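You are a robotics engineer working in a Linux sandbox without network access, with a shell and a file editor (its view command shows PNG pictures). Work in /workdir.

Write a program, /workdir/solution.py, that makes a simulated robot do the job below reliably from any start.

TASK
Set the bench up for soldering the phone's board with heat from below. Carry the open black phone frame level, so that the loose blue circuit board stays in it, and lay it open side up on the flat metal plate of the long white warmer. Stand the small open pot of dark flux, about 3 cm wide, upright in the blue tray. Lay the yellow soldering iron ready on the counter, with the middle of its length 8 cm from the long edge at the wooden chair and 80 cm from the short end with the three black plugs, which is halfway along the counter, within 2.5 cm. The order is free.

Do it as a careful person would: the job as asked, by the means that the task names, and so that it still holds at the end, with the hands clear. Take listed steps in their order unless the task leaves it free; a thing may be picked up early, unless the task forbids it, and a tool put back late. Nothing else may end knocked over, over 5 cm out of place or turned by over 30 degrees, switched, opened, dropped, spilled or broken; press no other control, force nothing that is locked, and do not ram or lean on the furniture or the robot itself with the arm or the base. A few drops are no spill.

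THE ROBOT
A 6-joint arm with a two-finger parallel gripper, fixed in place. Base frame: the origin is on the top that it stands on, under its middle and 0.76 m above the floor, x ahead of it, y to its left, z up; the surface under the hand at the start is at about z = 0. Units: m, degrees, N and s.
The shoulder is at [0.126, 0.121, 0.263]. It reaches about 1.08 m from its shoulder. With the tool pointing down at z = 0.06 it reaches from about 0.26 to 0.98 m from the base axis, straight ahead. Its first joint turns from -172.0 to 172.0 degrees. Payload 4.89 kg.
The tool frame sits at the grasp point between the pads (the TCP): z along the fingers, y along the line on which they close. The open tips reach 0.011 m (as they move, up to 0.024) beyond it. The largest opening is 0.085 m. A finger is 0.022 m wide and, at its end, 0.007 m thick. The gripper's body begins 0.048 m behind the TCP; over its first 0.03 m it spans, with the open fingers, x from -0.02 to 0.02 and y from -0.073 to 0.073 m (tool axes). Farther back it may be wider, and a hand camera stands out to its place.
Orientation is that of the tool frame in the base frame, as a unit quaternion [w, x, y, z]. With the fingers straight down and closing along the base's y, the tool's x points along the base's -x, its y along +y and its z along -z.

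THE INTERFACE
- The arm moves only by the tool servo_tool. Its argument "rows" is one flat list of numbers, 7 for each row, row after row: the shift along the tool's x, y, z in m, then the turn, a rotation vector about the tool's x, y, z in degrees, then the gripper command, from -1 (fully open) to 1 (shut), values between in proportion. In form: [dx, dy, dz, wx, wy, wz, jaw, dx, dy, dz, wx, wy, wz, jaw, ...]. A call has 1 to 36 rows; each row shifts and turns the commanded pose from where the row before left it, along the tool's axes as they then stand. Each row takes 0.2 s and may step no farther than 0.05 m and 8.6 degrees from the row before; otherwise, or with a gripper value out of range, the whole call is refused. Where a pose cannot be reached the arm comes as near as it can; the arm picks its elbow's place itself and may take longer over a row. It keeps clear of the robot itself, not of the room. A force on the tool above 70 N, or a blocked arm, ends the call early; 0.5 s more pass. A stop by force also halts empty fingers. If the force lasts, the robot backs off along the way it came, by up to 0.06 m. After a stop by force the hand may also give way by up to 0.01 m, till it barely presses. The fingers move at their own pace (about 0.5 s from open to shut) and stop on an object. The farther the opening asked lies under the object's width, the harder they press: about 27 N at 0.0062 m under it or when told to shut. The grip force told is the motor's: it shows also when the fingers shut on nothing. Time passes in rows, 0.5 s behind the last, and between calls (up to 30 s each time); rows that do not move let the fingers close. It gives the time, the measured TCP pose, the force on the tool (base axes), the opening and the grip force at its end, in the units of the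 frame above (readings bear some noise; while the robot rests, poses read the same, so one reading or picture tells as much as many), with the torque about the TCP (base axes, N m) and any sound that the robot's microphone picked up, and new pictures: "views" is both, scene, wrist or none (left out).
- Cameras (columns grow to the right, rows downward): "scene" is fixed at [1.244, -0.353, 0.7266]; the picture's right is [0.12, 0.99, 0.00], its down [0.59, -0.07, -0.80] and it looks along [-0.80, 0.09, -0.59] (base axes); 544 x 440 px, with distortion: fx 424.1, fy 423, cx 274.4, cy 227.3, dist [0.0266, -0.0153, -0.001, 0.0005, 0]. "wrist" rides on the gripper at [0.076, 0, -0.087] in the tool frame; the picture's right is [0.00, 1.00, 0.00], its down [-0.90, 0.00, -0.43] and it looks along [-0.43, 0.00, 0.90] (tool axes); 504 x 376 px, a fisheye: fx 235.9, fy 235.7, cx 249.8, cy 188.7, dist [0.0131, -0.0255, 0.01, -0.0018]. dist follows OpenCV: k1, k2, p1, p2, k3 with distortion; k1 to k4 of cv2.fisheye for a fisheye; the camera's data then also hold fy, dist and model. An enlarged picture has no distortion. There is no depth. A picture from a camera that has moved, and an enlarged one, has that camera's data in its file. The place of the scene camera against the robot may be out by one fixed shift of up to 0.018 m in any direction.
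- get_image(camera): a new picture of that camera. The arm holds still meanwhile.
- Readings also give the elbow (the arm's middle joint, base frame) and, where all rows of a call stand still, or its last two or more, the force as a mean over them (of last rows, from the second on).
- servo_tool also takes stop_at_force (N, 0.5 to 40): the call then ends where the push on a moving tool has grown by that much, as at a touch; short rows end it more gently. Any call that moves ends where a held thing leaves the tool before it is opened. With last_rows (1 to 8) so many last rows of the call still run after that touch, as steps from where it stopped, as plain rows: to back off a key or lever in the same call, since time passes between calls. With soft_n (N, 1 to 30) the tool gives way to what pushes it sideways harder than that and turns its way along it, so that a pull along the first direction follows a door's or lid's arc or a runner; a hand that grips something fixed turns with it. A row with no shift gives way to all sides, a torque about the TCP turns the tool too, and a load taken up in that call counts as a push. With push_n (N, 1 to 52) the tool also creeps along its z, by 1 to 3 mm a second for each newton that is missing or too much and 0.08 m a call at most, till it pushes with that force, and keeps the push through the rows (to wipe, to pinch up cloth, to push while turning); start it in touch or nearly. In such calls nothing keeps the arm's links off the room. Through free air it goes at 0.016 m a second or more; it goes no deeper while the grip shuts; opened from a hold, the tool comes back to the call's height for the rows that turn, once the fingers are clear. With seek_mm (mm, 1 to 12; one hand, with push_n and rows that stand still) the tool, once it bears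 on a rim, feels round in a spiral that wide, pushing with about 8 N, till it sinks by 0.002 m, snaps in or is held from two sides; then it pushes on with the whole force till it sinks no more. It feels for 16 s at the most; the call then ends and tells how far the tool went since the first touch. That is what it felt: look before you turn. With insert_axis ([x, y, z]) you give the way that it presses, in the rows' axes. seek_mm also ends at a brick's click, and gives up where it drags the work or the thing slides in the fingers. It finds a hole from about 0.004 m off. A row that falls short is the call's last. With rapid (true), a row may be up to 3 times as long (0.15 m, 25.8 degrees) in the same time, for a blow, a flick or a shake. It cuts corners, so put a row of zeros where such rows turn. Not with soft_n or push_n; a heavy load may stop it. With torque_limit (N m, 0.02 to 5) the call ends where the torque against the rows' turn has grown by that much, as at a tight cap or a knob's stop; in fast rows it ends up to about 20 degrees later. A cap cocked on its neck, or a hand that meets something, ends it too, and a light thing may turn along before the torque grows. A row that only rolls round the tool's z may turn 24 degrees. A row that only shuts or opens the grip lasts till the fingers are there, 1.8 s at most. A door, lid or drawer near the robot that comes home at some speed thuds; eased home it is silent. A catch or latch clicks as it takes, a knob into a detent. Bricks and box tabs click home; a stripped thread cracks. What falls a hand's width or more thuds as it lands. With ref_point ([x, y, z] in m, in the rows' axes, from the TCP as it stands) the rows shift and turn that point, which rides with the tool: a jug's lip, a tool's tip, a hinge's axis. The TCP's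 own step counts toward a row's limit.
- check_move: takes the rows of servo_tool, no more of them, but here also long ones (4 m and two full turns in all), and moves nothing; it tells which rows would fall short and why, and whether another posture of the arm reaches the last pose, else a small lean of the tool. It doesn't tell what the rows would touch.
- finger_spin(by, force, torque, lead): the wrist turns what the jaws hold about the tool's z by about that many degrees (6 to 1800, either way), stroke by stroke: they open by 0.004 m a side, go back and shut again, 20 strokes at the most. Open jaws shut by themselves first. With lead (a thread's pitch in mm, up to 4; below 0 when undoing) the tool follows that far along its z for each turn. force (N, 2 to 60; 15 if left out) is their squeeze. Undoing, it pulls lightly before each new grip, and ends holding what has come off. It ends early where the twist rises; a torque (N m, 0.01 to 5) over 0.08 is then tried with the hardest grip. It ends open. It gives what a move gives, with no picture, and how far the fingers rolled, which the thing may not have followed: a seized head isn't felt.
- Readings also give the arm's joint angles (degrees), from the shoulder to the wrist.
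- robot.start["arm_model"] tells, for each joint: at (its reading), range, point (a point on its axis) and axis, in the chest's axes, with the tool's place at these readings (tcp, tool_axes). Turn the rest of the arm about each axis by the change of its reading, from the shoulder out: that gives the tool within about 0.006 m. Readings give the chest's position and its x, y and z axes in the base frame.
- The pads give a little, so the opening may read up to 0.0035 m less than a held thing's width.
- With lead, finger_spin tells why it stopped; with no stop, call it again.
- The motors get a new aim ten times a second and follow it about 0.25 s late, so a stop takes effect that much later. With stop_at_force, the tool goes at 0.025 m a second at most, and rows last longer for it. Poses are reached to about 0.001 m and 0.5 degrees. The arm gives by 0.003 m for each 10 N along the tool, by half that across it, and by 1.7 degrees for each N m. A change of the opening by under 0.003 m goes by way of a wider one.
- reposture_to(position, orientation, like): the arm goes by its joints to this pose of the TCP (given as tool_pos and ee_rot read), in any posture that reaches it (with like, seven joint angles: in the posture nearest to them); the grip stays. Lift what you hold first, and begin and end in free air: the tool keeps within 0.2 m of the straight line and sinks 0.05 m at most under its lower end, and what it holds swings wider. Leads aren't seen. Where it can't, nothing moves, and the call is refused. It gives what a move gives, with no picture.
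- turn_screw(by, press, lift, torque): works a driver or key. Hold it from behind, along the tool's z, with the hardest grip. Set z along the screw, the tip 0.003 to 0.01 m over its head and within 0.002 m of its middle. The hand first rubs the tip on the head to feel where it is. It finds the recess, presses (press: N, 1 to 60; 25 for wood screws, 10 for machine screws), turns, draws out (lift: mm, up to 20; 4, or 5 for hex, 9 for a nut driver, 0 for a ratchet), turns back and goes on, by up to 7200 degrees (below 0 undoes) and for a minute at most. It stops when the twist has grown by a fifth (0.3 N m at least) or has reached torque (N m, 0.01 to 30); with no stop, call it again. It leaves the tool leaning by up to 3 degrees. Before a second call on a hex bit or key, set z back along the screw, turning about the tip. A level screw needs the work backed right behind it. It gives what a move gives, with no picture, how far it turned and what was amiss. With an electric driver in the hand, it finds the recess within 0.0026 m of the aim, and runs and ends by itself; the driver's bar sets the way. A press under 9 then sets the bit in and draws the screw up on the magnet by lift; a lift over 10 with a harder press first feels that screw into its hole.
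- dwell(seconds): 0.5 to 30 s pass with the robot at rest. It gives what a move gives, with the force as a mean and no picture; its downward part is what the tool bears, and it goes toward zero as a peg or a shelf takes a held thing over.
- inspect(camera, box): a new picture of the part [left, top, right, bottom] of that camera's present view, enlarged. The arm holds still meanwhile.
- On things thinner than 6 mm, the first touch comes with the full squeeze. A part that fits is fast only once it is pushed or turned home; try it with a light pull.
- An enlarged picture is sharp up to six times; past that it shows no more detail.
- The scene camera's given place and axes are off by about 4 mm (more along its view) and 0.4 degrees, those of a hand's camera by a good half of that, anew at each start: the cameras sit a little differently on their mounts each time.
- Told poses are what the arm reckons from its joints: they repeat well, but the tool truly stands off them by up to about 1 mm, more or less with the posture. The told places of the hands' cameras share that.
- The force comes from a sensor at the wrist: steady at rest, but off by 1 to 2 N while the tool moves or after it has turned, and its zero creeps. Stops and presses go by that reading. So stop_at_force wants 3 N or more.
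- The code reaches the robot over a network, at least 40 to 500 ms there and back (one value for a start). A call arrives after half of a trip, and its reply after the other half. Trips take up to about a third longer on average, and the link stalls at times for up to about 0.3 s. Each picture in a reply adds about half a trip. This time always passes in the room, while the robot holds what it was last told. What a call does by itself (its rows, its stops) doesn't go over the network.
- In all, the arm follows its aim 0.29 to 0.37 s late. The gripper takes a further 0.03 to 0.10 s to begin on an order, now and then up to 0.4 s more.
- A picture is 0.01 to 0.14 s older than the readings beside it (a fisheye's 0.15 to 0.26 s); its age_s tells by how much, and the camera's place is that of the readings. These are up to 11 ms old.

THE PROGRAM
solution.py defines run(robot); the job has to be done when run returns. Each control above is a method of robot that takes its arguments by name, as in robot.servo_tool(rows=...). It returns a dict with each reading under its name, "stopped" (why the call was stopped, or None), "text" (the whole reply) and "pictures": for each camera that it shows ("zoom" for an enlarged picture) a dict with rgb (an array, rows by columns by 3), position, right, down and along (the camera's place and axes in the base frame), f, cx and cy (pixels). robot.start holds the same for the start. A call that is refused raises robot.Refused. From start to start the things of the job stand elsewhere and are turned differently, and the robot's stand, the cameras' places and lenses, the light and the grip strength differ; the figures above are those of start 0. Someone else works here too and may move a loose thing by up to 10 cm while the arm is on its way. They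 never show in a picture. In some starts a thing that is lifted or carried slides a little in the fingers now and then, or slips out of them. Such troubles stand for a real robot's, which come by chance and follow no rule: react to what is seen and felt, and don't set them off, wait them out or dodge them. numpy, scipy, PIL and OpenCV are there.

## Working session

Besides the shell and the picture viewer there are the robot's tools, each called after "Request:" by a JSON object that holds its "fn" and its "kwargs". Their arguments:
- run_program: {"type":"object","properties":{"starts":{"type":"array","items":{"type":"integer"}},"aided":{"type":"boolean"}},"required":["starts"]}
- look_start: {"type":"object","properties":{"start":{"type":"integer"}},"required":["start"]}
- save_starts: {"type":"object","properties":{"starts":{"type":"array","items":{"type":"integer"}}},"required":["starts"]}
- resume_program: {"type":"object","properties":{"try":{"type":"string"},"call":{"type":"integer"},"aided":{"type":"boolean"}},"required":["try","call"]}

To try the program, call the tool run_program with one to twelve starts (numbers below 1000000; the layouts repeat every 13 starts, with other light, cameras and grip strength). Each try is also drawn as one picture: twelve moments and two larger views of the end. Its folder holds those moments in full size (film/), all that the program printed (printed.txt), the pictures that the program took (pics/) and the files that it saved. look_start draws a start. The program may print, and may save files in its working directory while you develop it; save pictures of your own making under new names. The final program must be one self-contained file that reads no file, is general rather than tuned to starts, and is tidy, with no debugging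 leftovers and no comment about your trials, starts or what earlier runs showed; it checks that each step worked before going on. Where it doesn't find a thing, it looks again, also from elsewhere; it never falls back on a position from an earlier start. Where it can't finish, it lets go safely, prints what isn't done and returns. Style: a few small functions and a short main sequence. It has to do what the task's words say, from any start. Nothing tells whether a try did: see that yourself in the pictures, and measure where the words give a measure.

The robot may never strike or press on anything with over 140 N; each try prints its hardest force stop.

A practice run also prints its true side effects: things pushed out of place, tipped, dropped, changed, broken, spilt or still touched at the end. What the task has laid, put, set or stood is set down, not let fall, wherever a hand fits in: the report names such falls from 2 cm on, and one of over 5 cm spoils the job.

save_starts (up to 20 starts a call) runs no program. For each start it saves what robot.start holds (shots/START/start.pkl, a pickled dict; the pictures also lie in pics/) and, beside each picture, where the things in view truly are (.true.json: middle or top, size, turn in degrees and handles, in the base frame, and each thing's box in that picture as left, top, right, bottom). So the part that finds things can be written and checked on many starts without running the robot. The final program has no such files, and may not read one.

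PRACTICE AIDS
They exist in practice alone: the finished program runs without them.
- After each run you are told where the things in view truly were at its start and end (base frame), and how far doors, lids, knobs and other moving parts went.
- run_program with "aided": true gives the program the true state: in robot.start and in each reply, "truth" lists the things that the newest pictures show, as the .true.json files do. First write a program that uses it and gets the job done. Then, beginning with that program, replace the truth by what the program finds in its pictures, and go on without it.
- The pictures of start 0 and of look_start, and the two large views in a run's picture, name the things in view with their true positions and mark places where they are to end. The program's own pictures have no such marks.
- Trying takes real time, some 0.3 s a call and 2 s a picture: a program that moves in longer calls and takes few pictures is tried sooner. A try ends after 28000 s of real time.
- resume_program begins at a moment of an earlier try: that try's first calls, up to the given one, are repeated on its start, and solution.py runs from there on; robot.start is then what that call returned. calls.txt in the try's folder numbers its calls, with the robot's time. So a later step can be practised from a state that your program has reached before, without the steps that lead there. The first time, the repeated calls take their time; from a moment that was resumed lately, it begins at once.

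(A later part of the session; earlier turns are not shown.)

View /workdir/runs/028_start65/film.png

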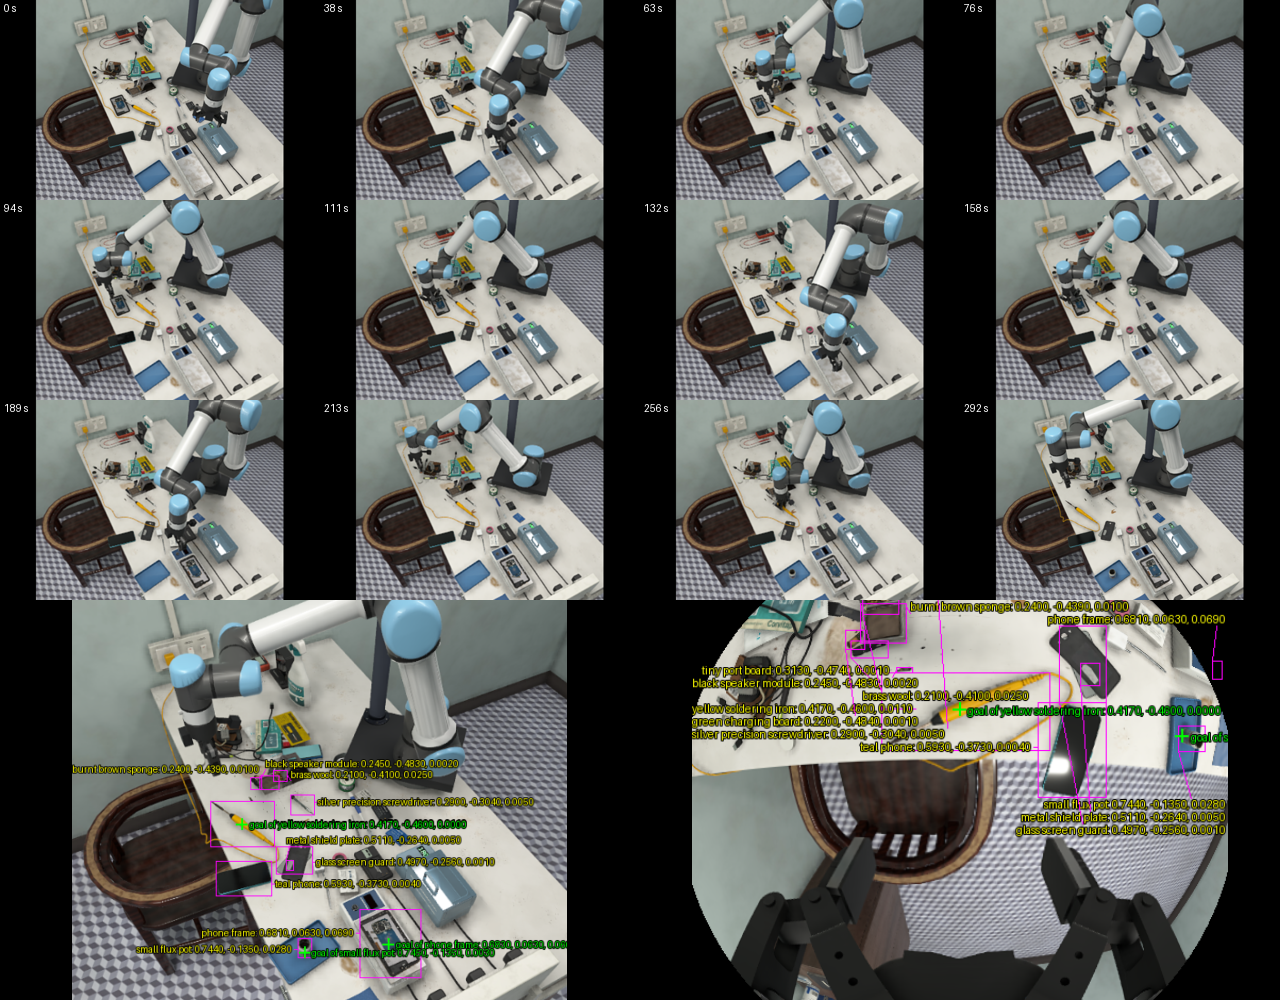

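View /workdir/runs/028_start58/film.png

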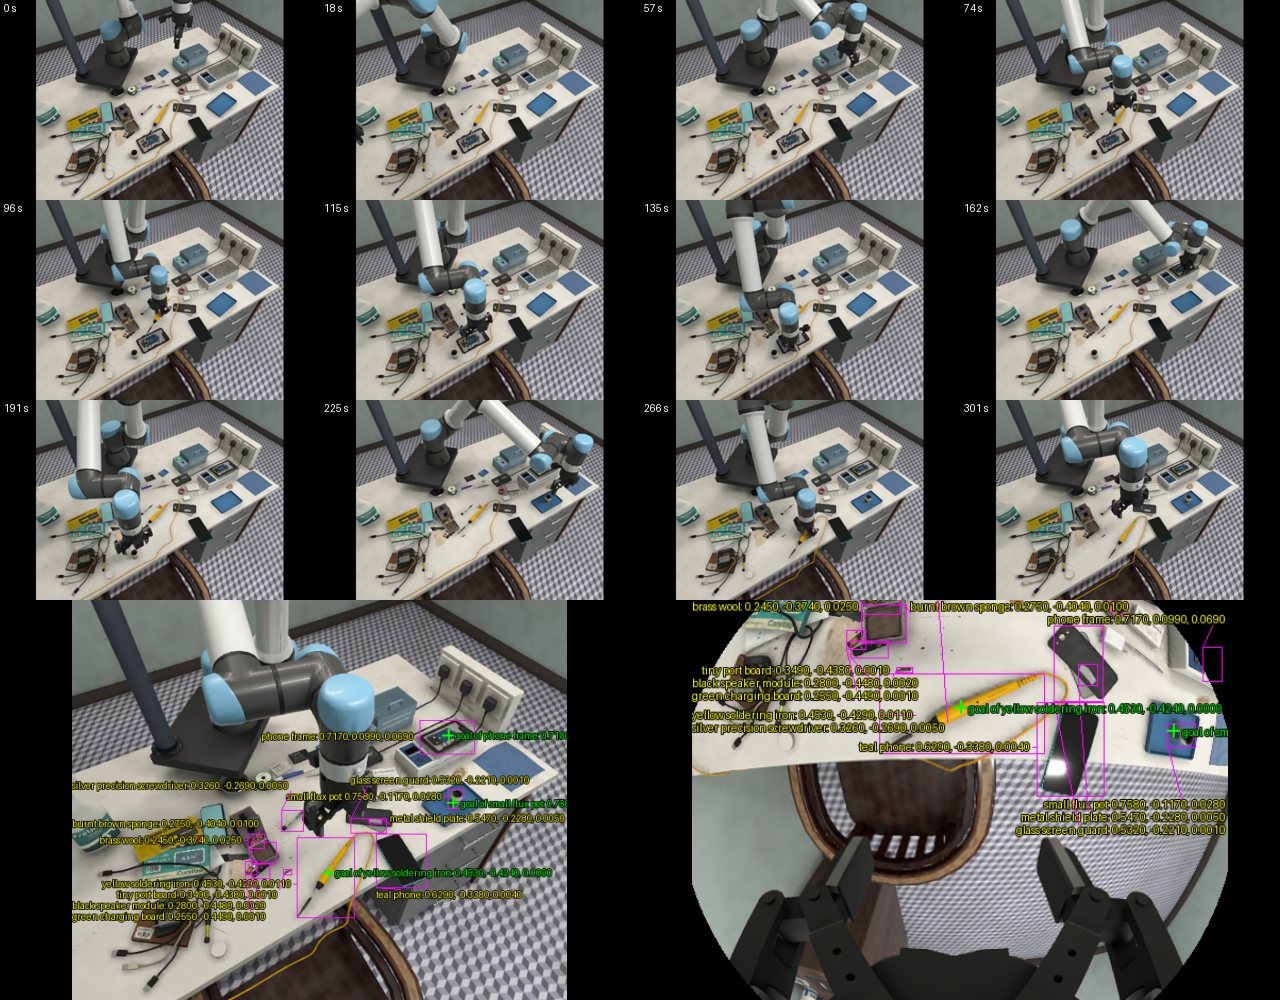

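```bash
cd /workdir && cat solution.py
```

```text
"""Sets the bench up: phone frame onto the warmer's plate, flux pot into the blue tray, soldering iron to its mark.

Everything is found in pictures of the wrist camera. The tool always points down; its yaw is the way that camera leans.
"""
from collections import namedtuple

import cv2
import numpy as np
from scipy.ndimage import map_coordinates
from scipy.optimize import minimize
from scipy.spatial.transform import Rotation

FRAME_SIZE, FRAME_TOP, FRAME_FLOOR, FRAME_WALL = (0.156, 0.086), 0.006, 0.0025, 0.038
TRAY_SIZE, TRAY_TOP, TRAY_FLOOR = (0.160, 0.100), 0.012, 0.003
PANEL_SIZE, PANEL_TOP = (0.056, 0.092), 0.055
PLATE_TOP, PLATE_FROM_PANEL = 0.066, 0.1225
POT_TOP, POT_GRIP = 0.047, 0.046
IRON_LENGTH, IRON_AXIS, IRON_GRIP, COLLAR_TO_MIDDLE = 0.269, 0.011, 0.026, 0.0305
MARK_FROM_END, MARK_FROM_EDGE = 0.80, 0.08

OPEN, FINGERTIP, CAMERA_BACK, CAMERA_UP = 0.085, 0.024, 0.076, 0.087
NEAR, FAR = 0.23, 0.44  # heights of the camera above what it looks at
CLEAR = 0.15  # height at which the empty hand passes over the things on the bench

Pose = namedtuple("Pose", "xy turn score z", defaults=[0.0, 0.0])
NOTHING = Pose(None, 0, -np.inf)


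class Mishap(Exception):
    """A step did not go as planned."""


# Geometry

def unit(degrees):
    return np.array([np.cos(np.radians(degrees)), np.sin(np.radians(degrees))])


def axes(degrees):
    return np.array([unit(degrees), unit(degrees + 90)])


def heading(vector):
    return np.degrees(np.arctan2(vector[1], vector[0]))


def wrap(angle, period=360):
    return (angle + period / 2) % period - period / 2


def distance(a, b):
    return np.linalg.norm(a - b)


def ramp(value, low, high):
    return np.clip((value - low) / (high - low), 0, 1)


def grid(xs, ys):
    return np.stack(np.meshgrid(xs, ys), -1)


def box(size, grow=0.0, at=(0, 0)):
    return lambda p: (np.abs(p - at) <= np.array(size) / 2 + grow).all(-1)


def border(size, inner, outer):
    return lambda p: box(size, outer)(p) & ~box(size, inner)(p)


def ring(inner, outer):
    return lambda p: np.abs(np.linalg.norm(p, axis=-1) - (inner + outer) / 2) <= (outer - inner) / 2


def foot(edge, xy):
    """The point of the counter's edge nearest to xy."""
    return xy - ((xy - edge.xy) @ unit(edge.turn)) * unit(edge.turn)


# Seeing

def in_camera(picture, points):
    local = (points - picture["position"]) @ np.array([picture["right"], picture["down"], picture["along"]]).T
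    return np.moveaxis(local, -1, 0)


def project(picture, points):
    x, y, depth = in_camera(picture, points)
    if picture.get("model") == "fisheye":
        radius = np.maximum(np.hypot(x, y), 1e-9)
        angle = np.arctan2(radius, depth)
        scale = angle * (1 + sum(k * angle ** (2 * i + 2) for i, k in enumerate(picture["dist"]))) / radius
    else:
        scale = 1 / np.maximum(depth, 1e-6)
    return np.stack([picture["cx"] + picture["f"] * scale * x,
                     picture["cy"] + picture.get("fy", picture["f"]) * scale * y], -1)


def balanced(rgb):
    """The colours as shares of the counter's white."""
    colours = np.asarray(rgb, np.float32).reshape(-1, 3)[::7]
    low, high = np.percentile(colours.min(1), [75, 95])
    white = np.median(colours[(colours.min(1) >= low) & (colours.min(1) <= high)], axis=0)
    return np.asarray(rgb, np.float32) / np.maximum(white, 1)


class View:
    """The level plane at height z round a picture's aim, seen from straight above, as colour layers from 0 to 1."""

    def __init__(self, picture, z, step):
        count = round(picture["reach"] / step)
        span = step * np.arange(-count, count + 1)
        self.step, self.z, self.xy = step, z, picture["aim"] + grid(span, span)
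        points = np.dstack([self.xy, np.full(self.xy.shape[:2], z)])
        pixels = project(picture, points).astype(np.float32)
        blur = max(0.5, 0.4 * picture["f"] * step / (picture["position"][2] - z))
        image = cv2.GaussianBlur(balanced(picture["rgb"]), (0, 0), blur)
        x, y, depth = in_camera(picture, points)
        clear_of_fingers = y < 0.14 * depth + 0.7 * np.maximum(np.abs(x) - 0.55 * depth, 0)
        self.seen = clear_of_fingers & ((pixels >= 0) & (pixels <= np.array(image.shape[1::-1]) - 1)).all(-1)

        rgb = cv2.remap(image, pixels, None, cv2.INTER_LINEAR, borderMode=cv2.BORDER_REPLICATE) + 1e-3
        red, green, blue = np.moveaxis(rgb, -1, 0)
        self.light, pale = rgb.max(-1), rgb.min(-1)
        self.white = ramp(pale, 0.4, 0.6)
        self.blue = ramp(red / blue, 0.88, 0.75) * ramp(green / blue, 0.96, 0.9) * ramp(blue, 0.15, 0.25)
        self.vivid_blue = self.blue * ramp(self.light - pale, 0.15, 0.25)
        self.dark = ramp(self.light, 0.55, 0.3)
        self.yellow = ramp((green - blue) / red, 0.3, 0.5) * ramp(red, 0.4, 0.55) * ramp(green / red, 1.0, 0.9)
        self.counter = ramp(red, 0.5, 0.85) * ramp(blue / red, 1.08, 1.03)
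        self.clutter = np.maximum(ramp(self.light, 0.35, 0.22), ramp(pale / self.light, 0.75, 0.6))

    def sample(self, layer, xy):
        cells = (xy - self.xy[0, 0]) / self.step
        return map_coordinates(layer, [cells[..., 1], cells[..., 0]], output=float, order=1, mode="nearest")

    def mean(self, layer, pose, xs, ys):
        """The layer's mean over the spans xs and ys along the pose's axes."""
        return self.sample(layer, pose.xy + grid(np.linspace(*xs, 25), np.linspace(*ys, 25)) @ axes(pose.turn)).mean()

    def match(self, parts, radius, turns):
        """The pose with the best weighted sum of means; a part is (weight, layer, region in the thing's axes)."""
        span = self.step * np.arange(-round(radius / self.step), round(radius / self.step) + 1)
        parts = [(weight, np.where(self.seen, layer, 0.3).astype(np.float32), region)
                 for weight, layer, region in parts]
        best = NOTHING
        for turn in turns:
            local, total = grid(span, span) @ axes(turn).T, 0
            for weight, layer, region in parts:
                kernel = region(local).astype(np.float32)
                total += weight * cv2.filter2D(layer, -1, kernel / kernel.sum(), borderType=cv2.BORDER_REPLICATE)
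            peak = np.unravel_index(np.argmax(total), total.shape)
            if total[peak] > best.score:
                best = Pose(self.xy[peak], turn, float(total[peak]), self.z)
        return best

    def fit(self, layer, pose, size):
        """Refines a pose by laying a rectangle of about that size on the outline of the layer."""
        layer = cv2.GaussianBlur(layer, (0, 0), 0.0007 / self.step)
        normals = np.repeat([[1, 0], [0, 1], [-1, 0], [0, -1]], 30, axis=0)
        outline = (normals + np.tile(np.linspace(-0.8, 0.8, 30), 4)[:, None] * normals[:, ::-1]) * size / 2

        def changed(change):
            return pose._replace(xy=pose.xy + 0.001 * change[:2], turn=pose.turn + change[2])

        def misfit(change):
            xy, turn = changed(change)[:2]
            inner, outer = (self.sample(layer, xy + (outline * (1 + 0.01 * change[3]) + gap * normals) @ axes(turn))
                            for gap in (-0.001, 0.001))
            return np.mean(outer - inner) + 0.001 * change[3] ** 2

        simplex = np.vstack([np.zeros(4), np.eye(4)])
        return changed(minimize(misfit, simplex[0], method="Nelder-Mead", options={"initial_simplex": simplex}).x)


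def find_frame(picture, z):
    """A dark rim, with a light floor and something blue inside it; it may lie higher, on something flat."""
    def match(view):
        return view.match([(1, view.dark, border(FRAME_SIZE, -0.006, 0)),
                           (-1, view.dark, border(FRAME_SIZE, 0.002, 0.01)),
                           (0.5, view.white, border(FRAME_SIZE, -0.022, -0.01)),
                           (0.5, view.blue, box(FRAME_SIZE, -0.02))], 0.11, range(0, 180, 2))

    pose = max((match(View(picture, z + rise, 0.002)) for rise in (0, 0.012)), key=lambda pose: pose.score)
    view = View(picture, pose.z, 0.0006)
    return view.fit(ramp(view.light, 0.7, 0.25), pose, FRAME_SIZE)


def find_panel(picture, z):
    """The warmer's blue panel with its black display; turn points to the plate, which adjoins it."""
    view = View(picture, z, 0.002)
    pose = view.match([(0.5, view.blue, border(PANEL_SIZE, -0.007, -0.001)),
                       (0.5, ramp(view.light, 0.3, 0.15), box((0.034, 0.018), at=(0, 0.016))),
                       (-1, 1 - view.white, border(PANEL_SIZE, 0.002, 0.006))], 0.065, range(0, 360, 4))
    view = View(picture, z, 0.0006)
    return view.fit(1 - view.white, pose, PANEL_SIZE)


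def find_tray(picture, z):
    """A blue rectangle of the tray's size with a shaded rim, which a blue cloth lacks."""
    view = View(picture, z, 0.002)
    shade = ramp(cv2.morphologyEx(view.light, cv2.MORPH_BLACKHAT, np.ones((9, 9))), 0.03, 0.12) * view.blue
    return view.match([(0.6, view.vivid_blue, box(TRAY_SIZE, -0.008)), (0.6, shade, border(TRAY_SIZE, -0.008, 0)),
                       (-0.5, view.blue, border(TRAY_SIZE, 0.005, 0.02))], 0.125, range(0, 180, 3))


def find_pot(picture, z):
    """The mouth of the upright pot: a black disc inside a lighter rim."""
    view = View(picture, z, 0.0008)
    black = ramp(view.light, 0.33, 0.18)
    return view.match([(0.8, black, ring(0.006, 0.0105)), (0.2, view.dark, ring(0, 0.006)),
                       (-1.5, black, ring(0.013, 0.016)), (-0.3, view.dark, ring(0.017, 0.023))], 0.024, [0])


def find_iron(picture, z):
    """The middle of the iron's length and the heading of its tip, from the yellow handle, which is thicker in front."""
    view = View(picture, z, 0.001)
    solid = cv2.morphologyEx(((view.yellow > 0.5) & view.seen).astype(np.uint8), cv2.MORPH_CLOSE, np.ones((3, 3)))
    solid = cv2.morphologyEx(solid, cv2.MORPH_OPEN, cv2.getStructuringElement(cv2.MORPH_ELLIPSE, (11, 11)))
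    count, labels = cv2.connectedComponents(solid)
    best = NOTHING
    for label in range(1, count):
        points = view.xy[labels == label]
        centre = points.mean(0)
        turn = heading(np.linalg.svd(points - centre, full_matrices=False)[2][0])
        along, across = axes(turn) @ (points - centre).T
        if np.sum(along > along.max() - 0.035) < np.sum(along < along.min() + 0.035):
            turn, along = wrap(turn + 180), -along
        score = 1 - abs(np.ptp(along) - 0.14) / 0.1 - abs(np.ptp(across) - 0.022) / 0.03
        if score > best.score:
            best = Pose(centre + (along.max() - COLLAR_TO_MIDDLE) * unit(turn), turn, score)
    return best


def find_edge(picture):
    """The longest straight border of the counter on the side away from the robot; turn points inward."""
    view = View(picture, 0, picture["reach"] / 175)
    slope = np.dstack(np.gradient(cv2.GaussianBlur(np.maximum(view.counter, view.vivid_blue), (0, 0), 1.2))[::-1])
    steep = view.seen & (np.linalg.norm(slope, axis=-1) > 0.08)
    points, slope = view.xy[steep], slope[steep]
    best = NOTHING
    for turn in np.arange(0, 360, 0.25):
        offset, rise = -points @ unit(turn), slope @ unit(turn)
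        facing = (rise > 0.95 * np.linalg.norm(slope, axis=-1)) & (offset > 0.3)
        votes = np.bincount((2 * offset[facing] / view.step).astype(int), rise[facing] ** 2, 7)
        votes = np.convolve(votes, np.hanning(7), "same") / 35
        if votes.max() > max(best.score, 0.36):
            best = Pose(-(votes.argmax() + 0.5) * view.step / 2 * unit(turn), turn, votes.max())
    return best


def find_corner(picture, edge, outward):
    """Where the counter ends, going outward along its edge; None if the picture doesn't show that."""
    view = View(picture, 0, 0.001)
    start, steps = foot(edge, picture["aim"]), np.arange(-picture["reach"], picture["reach"], 0.001)
    strip = start + grid(steps, np.arange(0.015, 0.1, 0.002)) @ np.array([outward, unit(edge.turn)])
    seen = view.sample(view.seen.astype(float), strip).mean(0) > 0.9
    bare = np.flatnonzero(seen & (view.sample(view.counter, strip).mean(0) > 0.7))
    if len(bare) and seen[bare[-1]:].sum() > 50:
        beyond = strip[:, bare[-1]:bare[-1] + 50]
        if view.sample(view.vivid_blue, beyond).mean() < 0.1:
            return start + steps[bare[-1]] * outward
    return None


Thing = namedtuple("Thing", "name find z sure")
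PANEL = Thing("warmer", find_panel, PANEL_TOP, 0.7)
FRAME = Thing("phone frame", find_frame, FRAME_TOP, 0.95)
TRAY = Thing("blue tray", find_tray, TRAY_TOP, 0.78)
POT = Thing("flux pot", find_pot, POT_TOP, 0.7)
IRON = Thing("soldering iron", find_iron, IRON_AXIS, 0.7)


# Moving

class Arm:
    def __init__(self, robot):
        self.robot, self.opening, self.camera_error = robot, OPEN, np.zeros(2)
        self.held, self.trail = 0.0, []
        self.read(robot.start)
        self.target = (self.position[:2], self.position[2], self.yaw)

    def read(self, reply):
        self.position, self.width = np.array(reply["tool_pos"], float), reply["width"]
        self.rotation = Rotation.from_quat(np.roll(reply["ee_rot"], -1))
        self.yaw = self.easy(heading(self.rotation.apply([-1, 0, 0])))

    def send(self, rows, **options):
        """Runs rows with the present opening and tells whether the call was stopped."""
        jaw = 1 - 2 * self.opening / OPEN
        reply = self.robot.servo_tool(rows=[float(value) for row in rows for value in (*row, jaw)], **options)
        self.read(reply)
        parted = "left the tool" in (reply["stopped"] or "")
        if self.held and (parted or self.width < 0.5 * self.held):
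            self.held = 0.0
            raise Mishap("it slipped out of the fingers")
        return bool(reply["stopped"]) and not parted

    def move(self, xy=None, z=None, yaw=None, speed=0.2, feel=None, slack=0.012):
        """Goes in a straight line. With feel (N) it stops at a touch, and tells whether there was one."""
        xy, z, yaw = (old if new is None else new for old, new in zip(self.target, (xy, z, yaw)))
        shift, swing, rotation = np.append(xy, z) - self.position, yaw - self.yaw, self.rotation
        count = int(np.ceil(max(1, np.linalg.norm(shift) / (0.2 * speed), abs(swing) / (4 if self.held else 8))))
        rows = []
        for left in range(count - 1, -1, -1):
            after = Rotation.from_euler("yz", [180, yaw - swing * left / count], degrees=True)
            rows.append([*rotation.inv().apply(shift / count), *(rotation.inv() * after).as_rotvec(degrees=True)])
            rotation = after
        options = {"stop_at_force": feel} if feel else {}
        try:
            stopped = any(self.send(rows[i:i + 36], **options) for i in range(0, count, 36))
        finally:
            self.target = (self.position[:2], self.position[2], self.yaw)
        if stopped and feel:
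            return True
        miss = distance(self.position, np.append(xy, z))
        if stopped or miss > slack:
            raise Mishap("the arm did not get through")
        if miss < 0.012:
            self.target = (xy, z, yaw)
        return False

    def easy(self, yaw, period=360):
< truncated lines 324-354 >
....grip(0)
        if not least < self.width < most:
            self.grip(opening)
            raise Mishap("the fingers did not get hold of it")
        self.held, self.trail = self.width, [self.target]

    def carry(self, xy=None, z=None, yaw=None, speed=0.1):
        self.move(xy, z, yaw, speed)
        self.trail.append(self.target)

    def release(self, room=0.02):
        """Opens by so much and draws the hand straight up."""
        opening, self.held = self.held + room, 0.0
        self.grip(min(max(opening, self.opening), OPEN))
        if self.position[2] < CLEAR:
            self.move(z=self.position[2] + 0.03, speed=0.04)
            self.move(z=max(self.position[2], CLEAR))

    def let_go(self):
        """Takes what is still held back along its way, sets it down where it came from and clears the hand."""
        for _ in range(3):
            try:
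                if self.held:
                    for waypoint in self.trail[:0:-1]:
                        self.move(*waypoint, speed=0.08)
                    self.move(z=self.trail[0][1] - 0.015, speed=0.01, feel=3)
                self.release(0.007)
                return
            except Mishap:
                self.trail = self.trail[:1]

    def snap(self, xy, z, reach, enlarge=True):
        """A wrist picture of what lies within reach of a place, with the camera's position corrected."""
        picture = self.robot.get_image(camera="wrist")["pictures"]["wrist"]
        if enlarge:
            pixels = project(picture, np.array([[*(xy + reach * unit(turn)), z] for turn in range(0, 360, 15)]))
            size = np.array(picture["rgb"].shape[1::-1])
            part = [*np.clip(pixels.min(0), 0, size - 40), *np.clip(pixels.max(0), 40, size - 1)]
            picture = self.robot.inspect(camera="wrist", box=[int(value) for value in part])["pictures"]["zoom"]
        position = np.array(picture["position"]) - np.append(self.camera_error @ axes(self.yaw), 0)
        return dict(picture, position=position, aim=xy, reach=reach)

    def look(self, xy, z, yaw, height):
        """A picture of a place from that height above it, or from as near as the arm gets."""
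        stand = xy + (CAMERA_BACK - 0.14 * height) * unit(yaw)
        stand *= np.clip(np.linalg.norm(stand), 0.3, 0.87) / np.linalg.norm(stand)
        if not self.held:
            self.opening = OPEN
        self.move(stand, z + height - CAMERA_UP, yaw, 0.1 if self.held else 0.22, slack=np.inf)
        return self.snap(xy, z, 0.55 * height)


# Finding the way round the bench

class Bench:
    def __init__(self, arm):
        self.arm, self.picture, self.mark, self.failed_pinches = arm, None, None, []
        self.edge = self.first_edge()
        self.yaw = wrap(self.edge.turn + 180)
        pictures = self.survey(0.13, (-0.42, -0.14, 0.16, 0.46))
        self.last_seen = {thing: next(iter(self.likely(thing, pictures)), None)
                          for thing in (PANEL, FRAME, TRAY, POT, IRON)}
        self.calibrate()

    def look(self, xy, z, height):
        self.picture = self.arm.look(xy, z, self.yaw, height)
        return self.picture

    def first_edge(self):
        """The counter's long edge, seen from high up."""
        self.arm.move(z=0.48)
        bearing = heading(self.arm.position)
        for swing in (None, 0, -45, 45):
            if swing is not None:
                self.arm.move(0.55 * unit(bearing + swing), yaw=bearing + swing)
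            edge = find_edge(self.arm.snap(self.arm.position[:2], 0, 0.7, enlarge=False))
            if edge.xy is not None:
                return edge
        raise Mishap("the counter's edge was not found")

    def survey(self, inward, stations):
        """Pictures of a strip of the counter, that far in from its edge."""
        places = [foot(self.edge, np.zeros(2)) + np.array([inward, along]) @ axes(self.edge.turn) for along in stations]
        if distance(places[0], self.arm.position[:2]) > distance(places[-1], self.arm.position[:2]):
            places.reverse()
        self.arm.move(z=max(self.arm.position[2], FAR - CAMERA_UP))
        return [self.look(place, 0, FAR) for place in places]

    def likely(self, thing, pictures):
        """The places in these pictures that may be the thing, best first."""
        poses = sorted((thing.find(picture, thing.z) for picture in pictures), key=lambda pose: -pose.score)
        return [pose.xy for pose in poses if pose.score > 0.6 * thing.sure and self.workable(pose.xy)]

    def guesses(self, thing):
        """Places worth a close look: where the thing was, round there, then all over the counter."""
        if self.last_seen[thing] is not None:
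            yield self.last_seen[thing]
            yield from self.likely(thing, [self.look(self.last_seen[thing], 0, FAR)])
        for inward, stations in ((0.08, (-0.52, -0.28, 0, 0.3, 0.58)), (0.26, (-0.35, -0.12, 0.15, 0.42))):
            yield from self.likely(thing, self.survey(inward, stations))

    def workable(self, xy):
        """Whether a place is in the counter's front strip, where the hand can come low without meeting tall things."""
        strip = box((0.4, 1.44), at=(0.17, 0))
        return xy is not None and strip(axes(self.edge.turn) @ (xy - foot(self.edge, np.zeros(2))))

    def locate(self, thing):
        """The thing's pose, from a close picture that has it in the middle."""
        for xy in self.guesses(thing):
            for _ in range(3):
                if not self.workable(xy):
                    break
                pose = thing.find(self.look(xy, thing.z, NEAR), thing.z)
                if pose.score > thing.sure and distance(pose.xy, xy) < 0.015:
                    self.last_seen[thing] = pose.xy
                    return pose
                xy = pose.xy if pose.score > 0.7 * thing.sure and distance(pose.xy, xy) >= 0.015 else None
        raise Mishap(f"the {thing.name} was not found")

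    def calibrate(self):
        """Measures how far the camera sits off its told place, by looking at the warmer from opposite sides."""
        for _ in range(3):
            side = self.arm.easy(self.yaw + 90)
            xy = self.locate(PANEL).xy
            one, other = (find_panel(self.arm.look(xy, PANEL_TOP, yaw, NEAR), PANEL_TOP) for yaw in (side, side - 180))
            if min(one.score, other.score) > PANEL.sure and distance(one.xy, other.xy) < 0.025:
                self.arm.camera_error += axes(side) @ (one.xy - other.xy) / 2
                return
        raise Mishap("the camera could not be calibrated")

    def iron_mark(self):
        """The iron's place, measured from the corner at the warmer's end of the counter, where the plugs are."""
        outward = unit(self.edge.turn + 90) * np.sign(unit(self.edge.turn + 90) @ self.last_seen[PANEL])
        for beyond in (0.3, 0.4, 0.2, 0.55):
            aim = foot(self.edge, self.last_seen[PANEL]) + beyond * outward + 0.06 * unit(self.edge.turn)
            corner = find_corner(self.look(aim, 0, FAR), self.edge, outward)
            if corner is None:
                continue
            middle = corner - MARK_FROM_END * outward
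            edge = find_edge(self.look(middle + 0.06 * unit(self.edge.turn), 0, FAR))
            if edge.xy is not None and distance(foot(edge, middle), middle) < 0.03:
                return foot(edge, middle) + MARK_FROM_EDGE * unit(edge.turn)
        raise Mishap("the counter's corner was not found")


# The jobs: each looks first, and returns True if its thing is in place; otherwise it moves the thing there

def lay_iron(arm, iron, place):
    """Takes the iron by the handle and moves it low and slowly, so that the cord follows quietly."""
    yaw = arm.easy(iron.turn, 180)
    arm.reach(iron.xy - 0.02 * unit(iron.turn), IRON_GRIP, yaw, 0.045)
    arm.take(0.014, 0.027)
    arm.carry(z=IRON_GRIP + 0.03, speed=0.05)
    arm.carry(place.xy - 0.02 * unit(place.turn), yaw=yaw + wrap(place.turn - iron.turn), speed=0.06)
    arm.lower(IRON_GRIP, 0.008)
    arm.release()


def gap(iron, frame):
    """The distance between the iron's axis and the frame's outline."""
    points = iron.xy + np.linspace(-0.5, 0.5, 100)[:, None] * IRON_LENGTH * unit(iron.turn)
    outside = np.abs((points - frame.xy) @ axes(frame.turn).T) - np.array(FRAME_SIZE) / 2
    return np.linalg.norm(np.maximum(outside, 0), axis=1).min()


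def free_frame(bench):
    """Swings the iron aside about its tail if it lies on the frame; returns the frame's pose, freshly seen."""
    for _ in range(3):
        iron, frame = bench.locate(IRON), bench.locate(FRAME)
        if gap(iron, frame) > 0.01:
            return frame
        tail = iron.xy - IRON_LENGTH / 2 * unit(iron.turn)
        turns = iron.turn + np.array(sorted(range(-90, 91, 2), key=abs))
        places = [Pose(tail + IRON_LENGTH / 2 * unit(turn), turn) for turn in turns]
        place = max(places, key=lambda place: min(gap(place, frame), 0.02))
        lay_iron(bench.arm, bench.locate(IRON), place)
        bench.last_seen[IRON] = place.xy
    raise Mishap("the iron still lies on the frame")


def pinch_place(view, frame, plate, failed):
    """A place on a long wall, in the frame's axes, that is near the middle and has room for a finger on both sides."""
    def cost(place):
        along, across = place
        xs, outward = (along - 0.014, along + 0.014), np.sign(across)
        inner = view.mean(view.clutter, frame, xs, across + outward * np.array([-0.017, -0.007]))
        outer = view.mean(view.clutter * (1 - view.blue), frame, xs, across + outward * np.array([0.008, 0.018]))
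        by_warmer = box((0.38, 0.22))(axes(plate.turn) @ (frame.xy + place @ axes(frame.turn) - plate.xy))
        failures = sum(distance(place, old) < 0.01 for old in failed)
        return inner + outer + 2 * abs(along) + 2 * by_warmer + 0.2 * failures

    return min(grid(np.arange(-0.05, 0.051, 0.002), [-FRAME_WALL, FRAME_WALL]).reshape(-1, 2), key=cost)


def pinch_wall(arm, xy, top, yaw):
    """Feels for the top of the frame's wall, sinks a finger on each side of it to the frame's floor, and pinches."""
    arm.reach(xy, top + FINGERTIP + 0.02, yaw, 0.002)
    arm.lower(top + FINGERTIP, 0.018)
    touch = arm.position[2]
    arm.move(z=touch + 0.005, speed=0.025)
    arm.grip(0.018)
    arm.lower(touch - FRAME_TOP + FRAME_FLOOR, 0.002, speed=0.005)
    arm.grip(0.012)
    arm.take(0.004, 0.0105)


def frame_job(bench):
    arm, panel = bench.arm, bench.locate(PANEL)
    plate = Pose(panel.xy + PLATE_FROM_PANEL * unit(panel.turn), panel.turn)
    frame = find_frame(bench.look(plate.xy, PLATE_TOP + FRAME_TOP, NEAR), PLATE_TOP + FRAME_TOP)
    if frame.score < FRAME.sure:
        frame = free_frame(bench)
    view = View(bench.picture, frame.z - FRAME_TOP + FRAME_FLOOR, 0.0006)
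    if view.mean(view.blue, frame, (-0.07, 0.07), (-0.035, 0.035)) < 0.1:
        raise Mishap("the board is not in the frame")
    twist = wrap(plate.turn - frame.turn, 180)
    if frame.z > PLATE_TOP and distance(frame.xy, plate.xy) < 0.008 and abs(twist) < 6:
        bench.last_seen[FRAME] = frame.xy
        return True

    pinch = pinch_place(view, frame, plate, bench.failed_pinches)
    start, end = frame.xy + pinch @ axes(frame.turn), plate.xy + pinch @ axes(frame.turn + twist)
    yaw = arm.easy(frame.turn + twist / 2, 180) - twist / 2
    bench.failed_pinches.append(pinch)
    pinch_wall(arm, start, frame.z, yaw)
    bench.failed_pinches.clear()

    # The frame stays low, over flat things, until it is near the warmer.
    low, high = max(arm.position[2] + 0.02, FINGERTIP + 0.033), PLATE_TOP + FINGERTIP + 0.025
    arm.carry(z=arm.position[2] + 0.008, speed=0.01)
    arm.carry(z=min(low, high), speed=0.04)
    if distance(start, end) > 0.35:
        arm.carry(end - 0.28 * unit(plate.turn) + 0.11 * unit(bench.yaw), yaw=yaw + twist)
    arm.carry(z=high, speed=0.06)
    arm.carry(end, yaw=yaw + twist)
    arm.lower(PLATE_TOP + FINGERTIP + FRAME_FLOOR, 0.006)
    arm.release(0.007)
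    return False


def tray_ahead(bench, tray, side):
    """Carries the pot up to the tray and looks sideways whether that still stands there; returns its pose."""
    bench.arm.carry(tray.xy + 0.12 * side - 0.02 * unit(bench.edge.turn), yaw=bench.yaw, speed=0.15)
    seen = find_tray(bench.arm.snap(tray.xy, TRAY_TOP, 0.2, enlarge=False), TRAY_TOP)
    if seen.score > TRAY.sure and distance(seen.xy, tray.xy) < 0.02:
        return tray
    bench.arm.carry(z=CLEAR)
    return bench.locate(TRAY)


def pot_job(bench):
    arm = bench.arm
    tray, pot = bench.locate(TRAY), bench.locate(POT)
    if box(TRAY_SIZE, -0.02)(axes(tray.turn) @ (pot.xy - tray.xy)):
        return True

    view = View(bench.picture, 0.015, 0.001)
    yaw = min(bench.yaw + np.array([0, -30, 30, -60, 60, 90]),
              key=lambda yaw: round(10 * sum(view.mean(view.clutter, Pose(pot.xy, yaw), (-0.015, 0.015), ys)
                                             for ys in ((-0.06, -0.024), (0.024, 0.06)))))
    arm.reach(pot.xy, POT_GRIP, yaw, 0.055)
    arm.take(0.024, 0.036)
    arm.carry(z=POT_GRIP + 0.03, speed=0.05)
    along = unit(bench.edge.turn + 90)
    side = along * np.copysign(1, (pot.xy - tray.xy) @ along)
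    arm.carry(foot(bench.edge, pot.xy) + 0.08 * unit(bench.edge.turn), yaw=bench.yaw)
    tray = tray_ahead(bench, tray, side)
    arm.carry(tray.xy)
    arm.lower(POT_GRIP + TRAY_FLOOR, 0.009)
    arm.release()
    bench.last_seen[POT] = tray.xy
    return False


def iron_job(bench):
    if bench.mark is None:
        bench.mark = bench.iron_mark()
    iron = bench.locate(IRON)
    if distance(iron.xy, bench.mark) < 0.012:
        return True
    if bench.last_seen[FRAME] is not None and distance(bench.last_seen[FRAME], bench.mark) < 0.15:
        raise Mishap("the frame is in the way")

    # The tip slants toward the edge, so that the tail keeps the cord's bend on the counter.
    turn = min((bench.yaw - 65, bench.yaw + 65), key=lambda turn: abs(wrap(turn - iron.turn)))
    lay_iron(bench.arm, iron, Pose(bench.mark, turn))
    bench.last_seen[IRON] = bench.mark
    return False


JOBS = {"the phone frame on the warmer's plate": frame_job,
        "the flux pot in the blue tray": pot_job,
        "the soldering iron at its mark": iron_job}


def complete(name, bench):
    """Works at a job until a look confirms it."""
    for _ in range(5):
        try:
            if JOBS[name](bench):
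                return True
        except Mishap as mishap:
            print(f"Trouble with {name}: {mishap}.")
            bench.arm.let_go()
    return False


def run(robot):
    arm, undone = Arm(robot), list(JOBS)
    try:
        bench = Bench(arm)
        for _ in range(2):
            undone = [name for name in JOBS if not complete(name, bench)]
        arm.move(z=0.3)
    except (Mishap, robot.Refused) as trouble:
        print(f"Stopping: {trouble}.")
        arm.let_go()
    print("Not done: " + "; ".join(undone) + "." if undone else "All done.")
```

```bash
cd /workdir && cat > /tmp/mont.py <<'E'
import glob, json, numpy as np, cv2, os
import importlib.util
spec=importlib.util.spec_from_file_location('s','solution.py'); s=importlib.util.module_from_spec(spec); spec.loader.exec_module(s)
tiles=[]
for d in sorted(glob.glob('runs/028_start*')):
    zs=sorted(glob.glob(d+'/pics/*_zoom.png'))
    # last round of checks: panel, frame, tray, pot, iron
    row=[]
    for f in zs[-4:]:
        im=cv2.imread(f); im=cv2.resize(im,(200,170),interpolation=cv2.INTER_AREA)
        row.append(im)
    r=np.hstack(row); cv2.putText(r,d[-7:],(3,14),0,0.5,(0,0,255),2)
    tiles.append(r)
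a=np.vstack(tiles[:6]); b=np.vstack(tiles[6:])
cv2.imwrite('/workdir/end_checks_028.png',np.hstack([a,np.zeros((a.shape[0],10,3),np.uint8),b]))
E
python3 /tmp/mont.py; rm -rf __pycache__; for d in runs/028_start*; do echo "$d: $(tr '\n' '|' < $d/printed.txt)"; cmp $d/solution.py solution.py; done; sed -n 60,115p runs/028_start65/calls.txt | cut -c1-170
```

```text
runs/028_start54: All done.|
runs/028_start55: All done.|
runs/028_start56: All done.|
runs/028_start57: All done.|
runs/028_start58: All done.|
runs/028_start60: All done.|
runs/028_start61: All done.|
runs/028_start62: All done.|
runs/028_start63: All done.|
runs/028_start64: All done.|
runs/028_start65: Trouble with the phone frame on the warmer's plate: it slipped out of the fingers.|All done.|
runs/028_start66: All done.|
60 105.4 s servo_tool
61 107.5 s servo_tool
62 108.6 s servo_tool
63 110.2 s servo_tool
64 111.3 s servo_tool
65 114.1 s servo_tool
66 116.0 s servo_tool
67 117.6 s servo_tool
68 119.2 s servo_tool
69 120.4 s servo_tool
70 122.0 s servo_tool
71 123.6 s servo_tool
72 124.8 s servo_tool
73 128.4 s servo_tool
74 128.6 s get_image
75 128.8 s inspect
76 131.7 s servo_tool
77 131.9 s get_image
78 132.2 s inspect
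79 138.2 s servo_tool
80 138.4 s get_image
81 138.6 s inspect
82 140.4 s servo_tool
83 140.6 s get_image
84 140.8 s inspect
85 146.8 s servo_tool
86 148.2 s servo_tool
87 151.2 s servo_tool
88 152.5 s servo_tool
89 154.5 s servo_tool
90 155.5 s servo_tool
91 157.6 s servo_tool
92 158.6 s servo_tool
93 161.6 s servo_tool
94 163.2 s servo_tool
95 164.8 s servo_tool
96 166.4 s servo_tool
97 167.9 s servo_tool
98 172.1 s servo_tool
99 173.9 s servo_tool
100 177.9 s servo_tool
101 179.3 s servo_tool
102 181.4 s servo_tool
103 183.3 s servo_tool
104 184.9 s servo_tool
105 185.9 s servo_tool
106 189.1 s servo_tool
107 189.3 s get_image
108 189.6 s inspect
109 191.7 s servo_tool
110 191.9 s get_image
111 192.2 s inspect
112 195.8 s servo_tool
113 195.9 s get_image
114 196.2 s inspect
115 201.4 s servo_tool
```

View /workdir/end_checks_028.png

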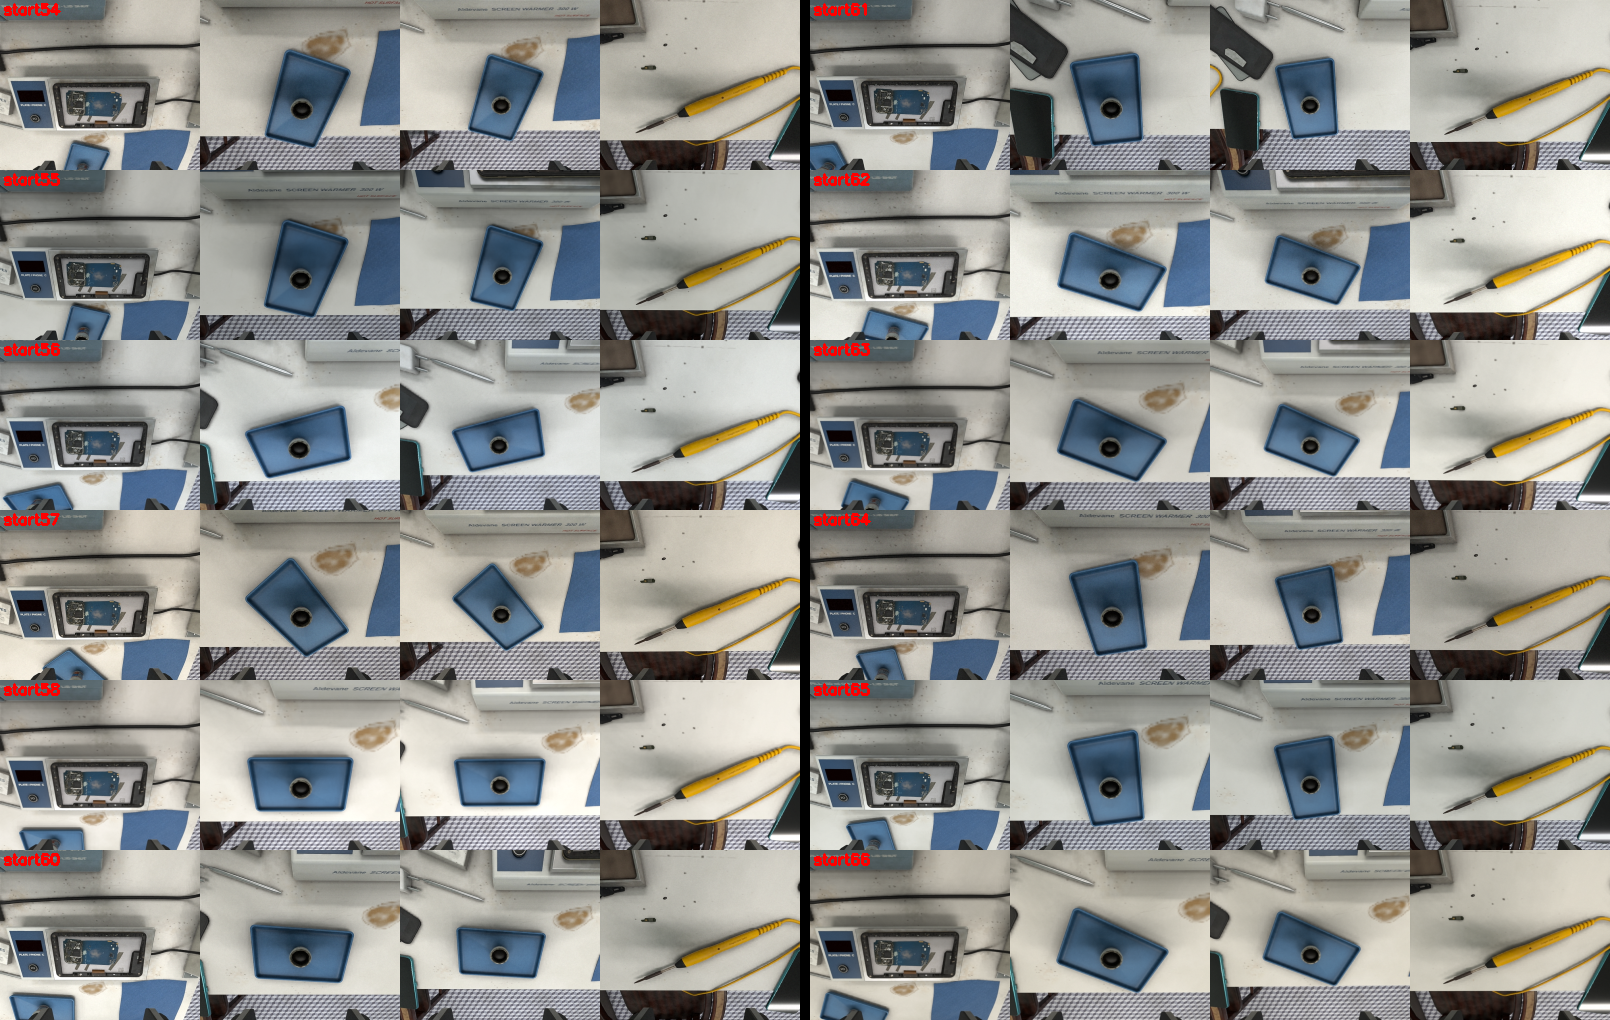

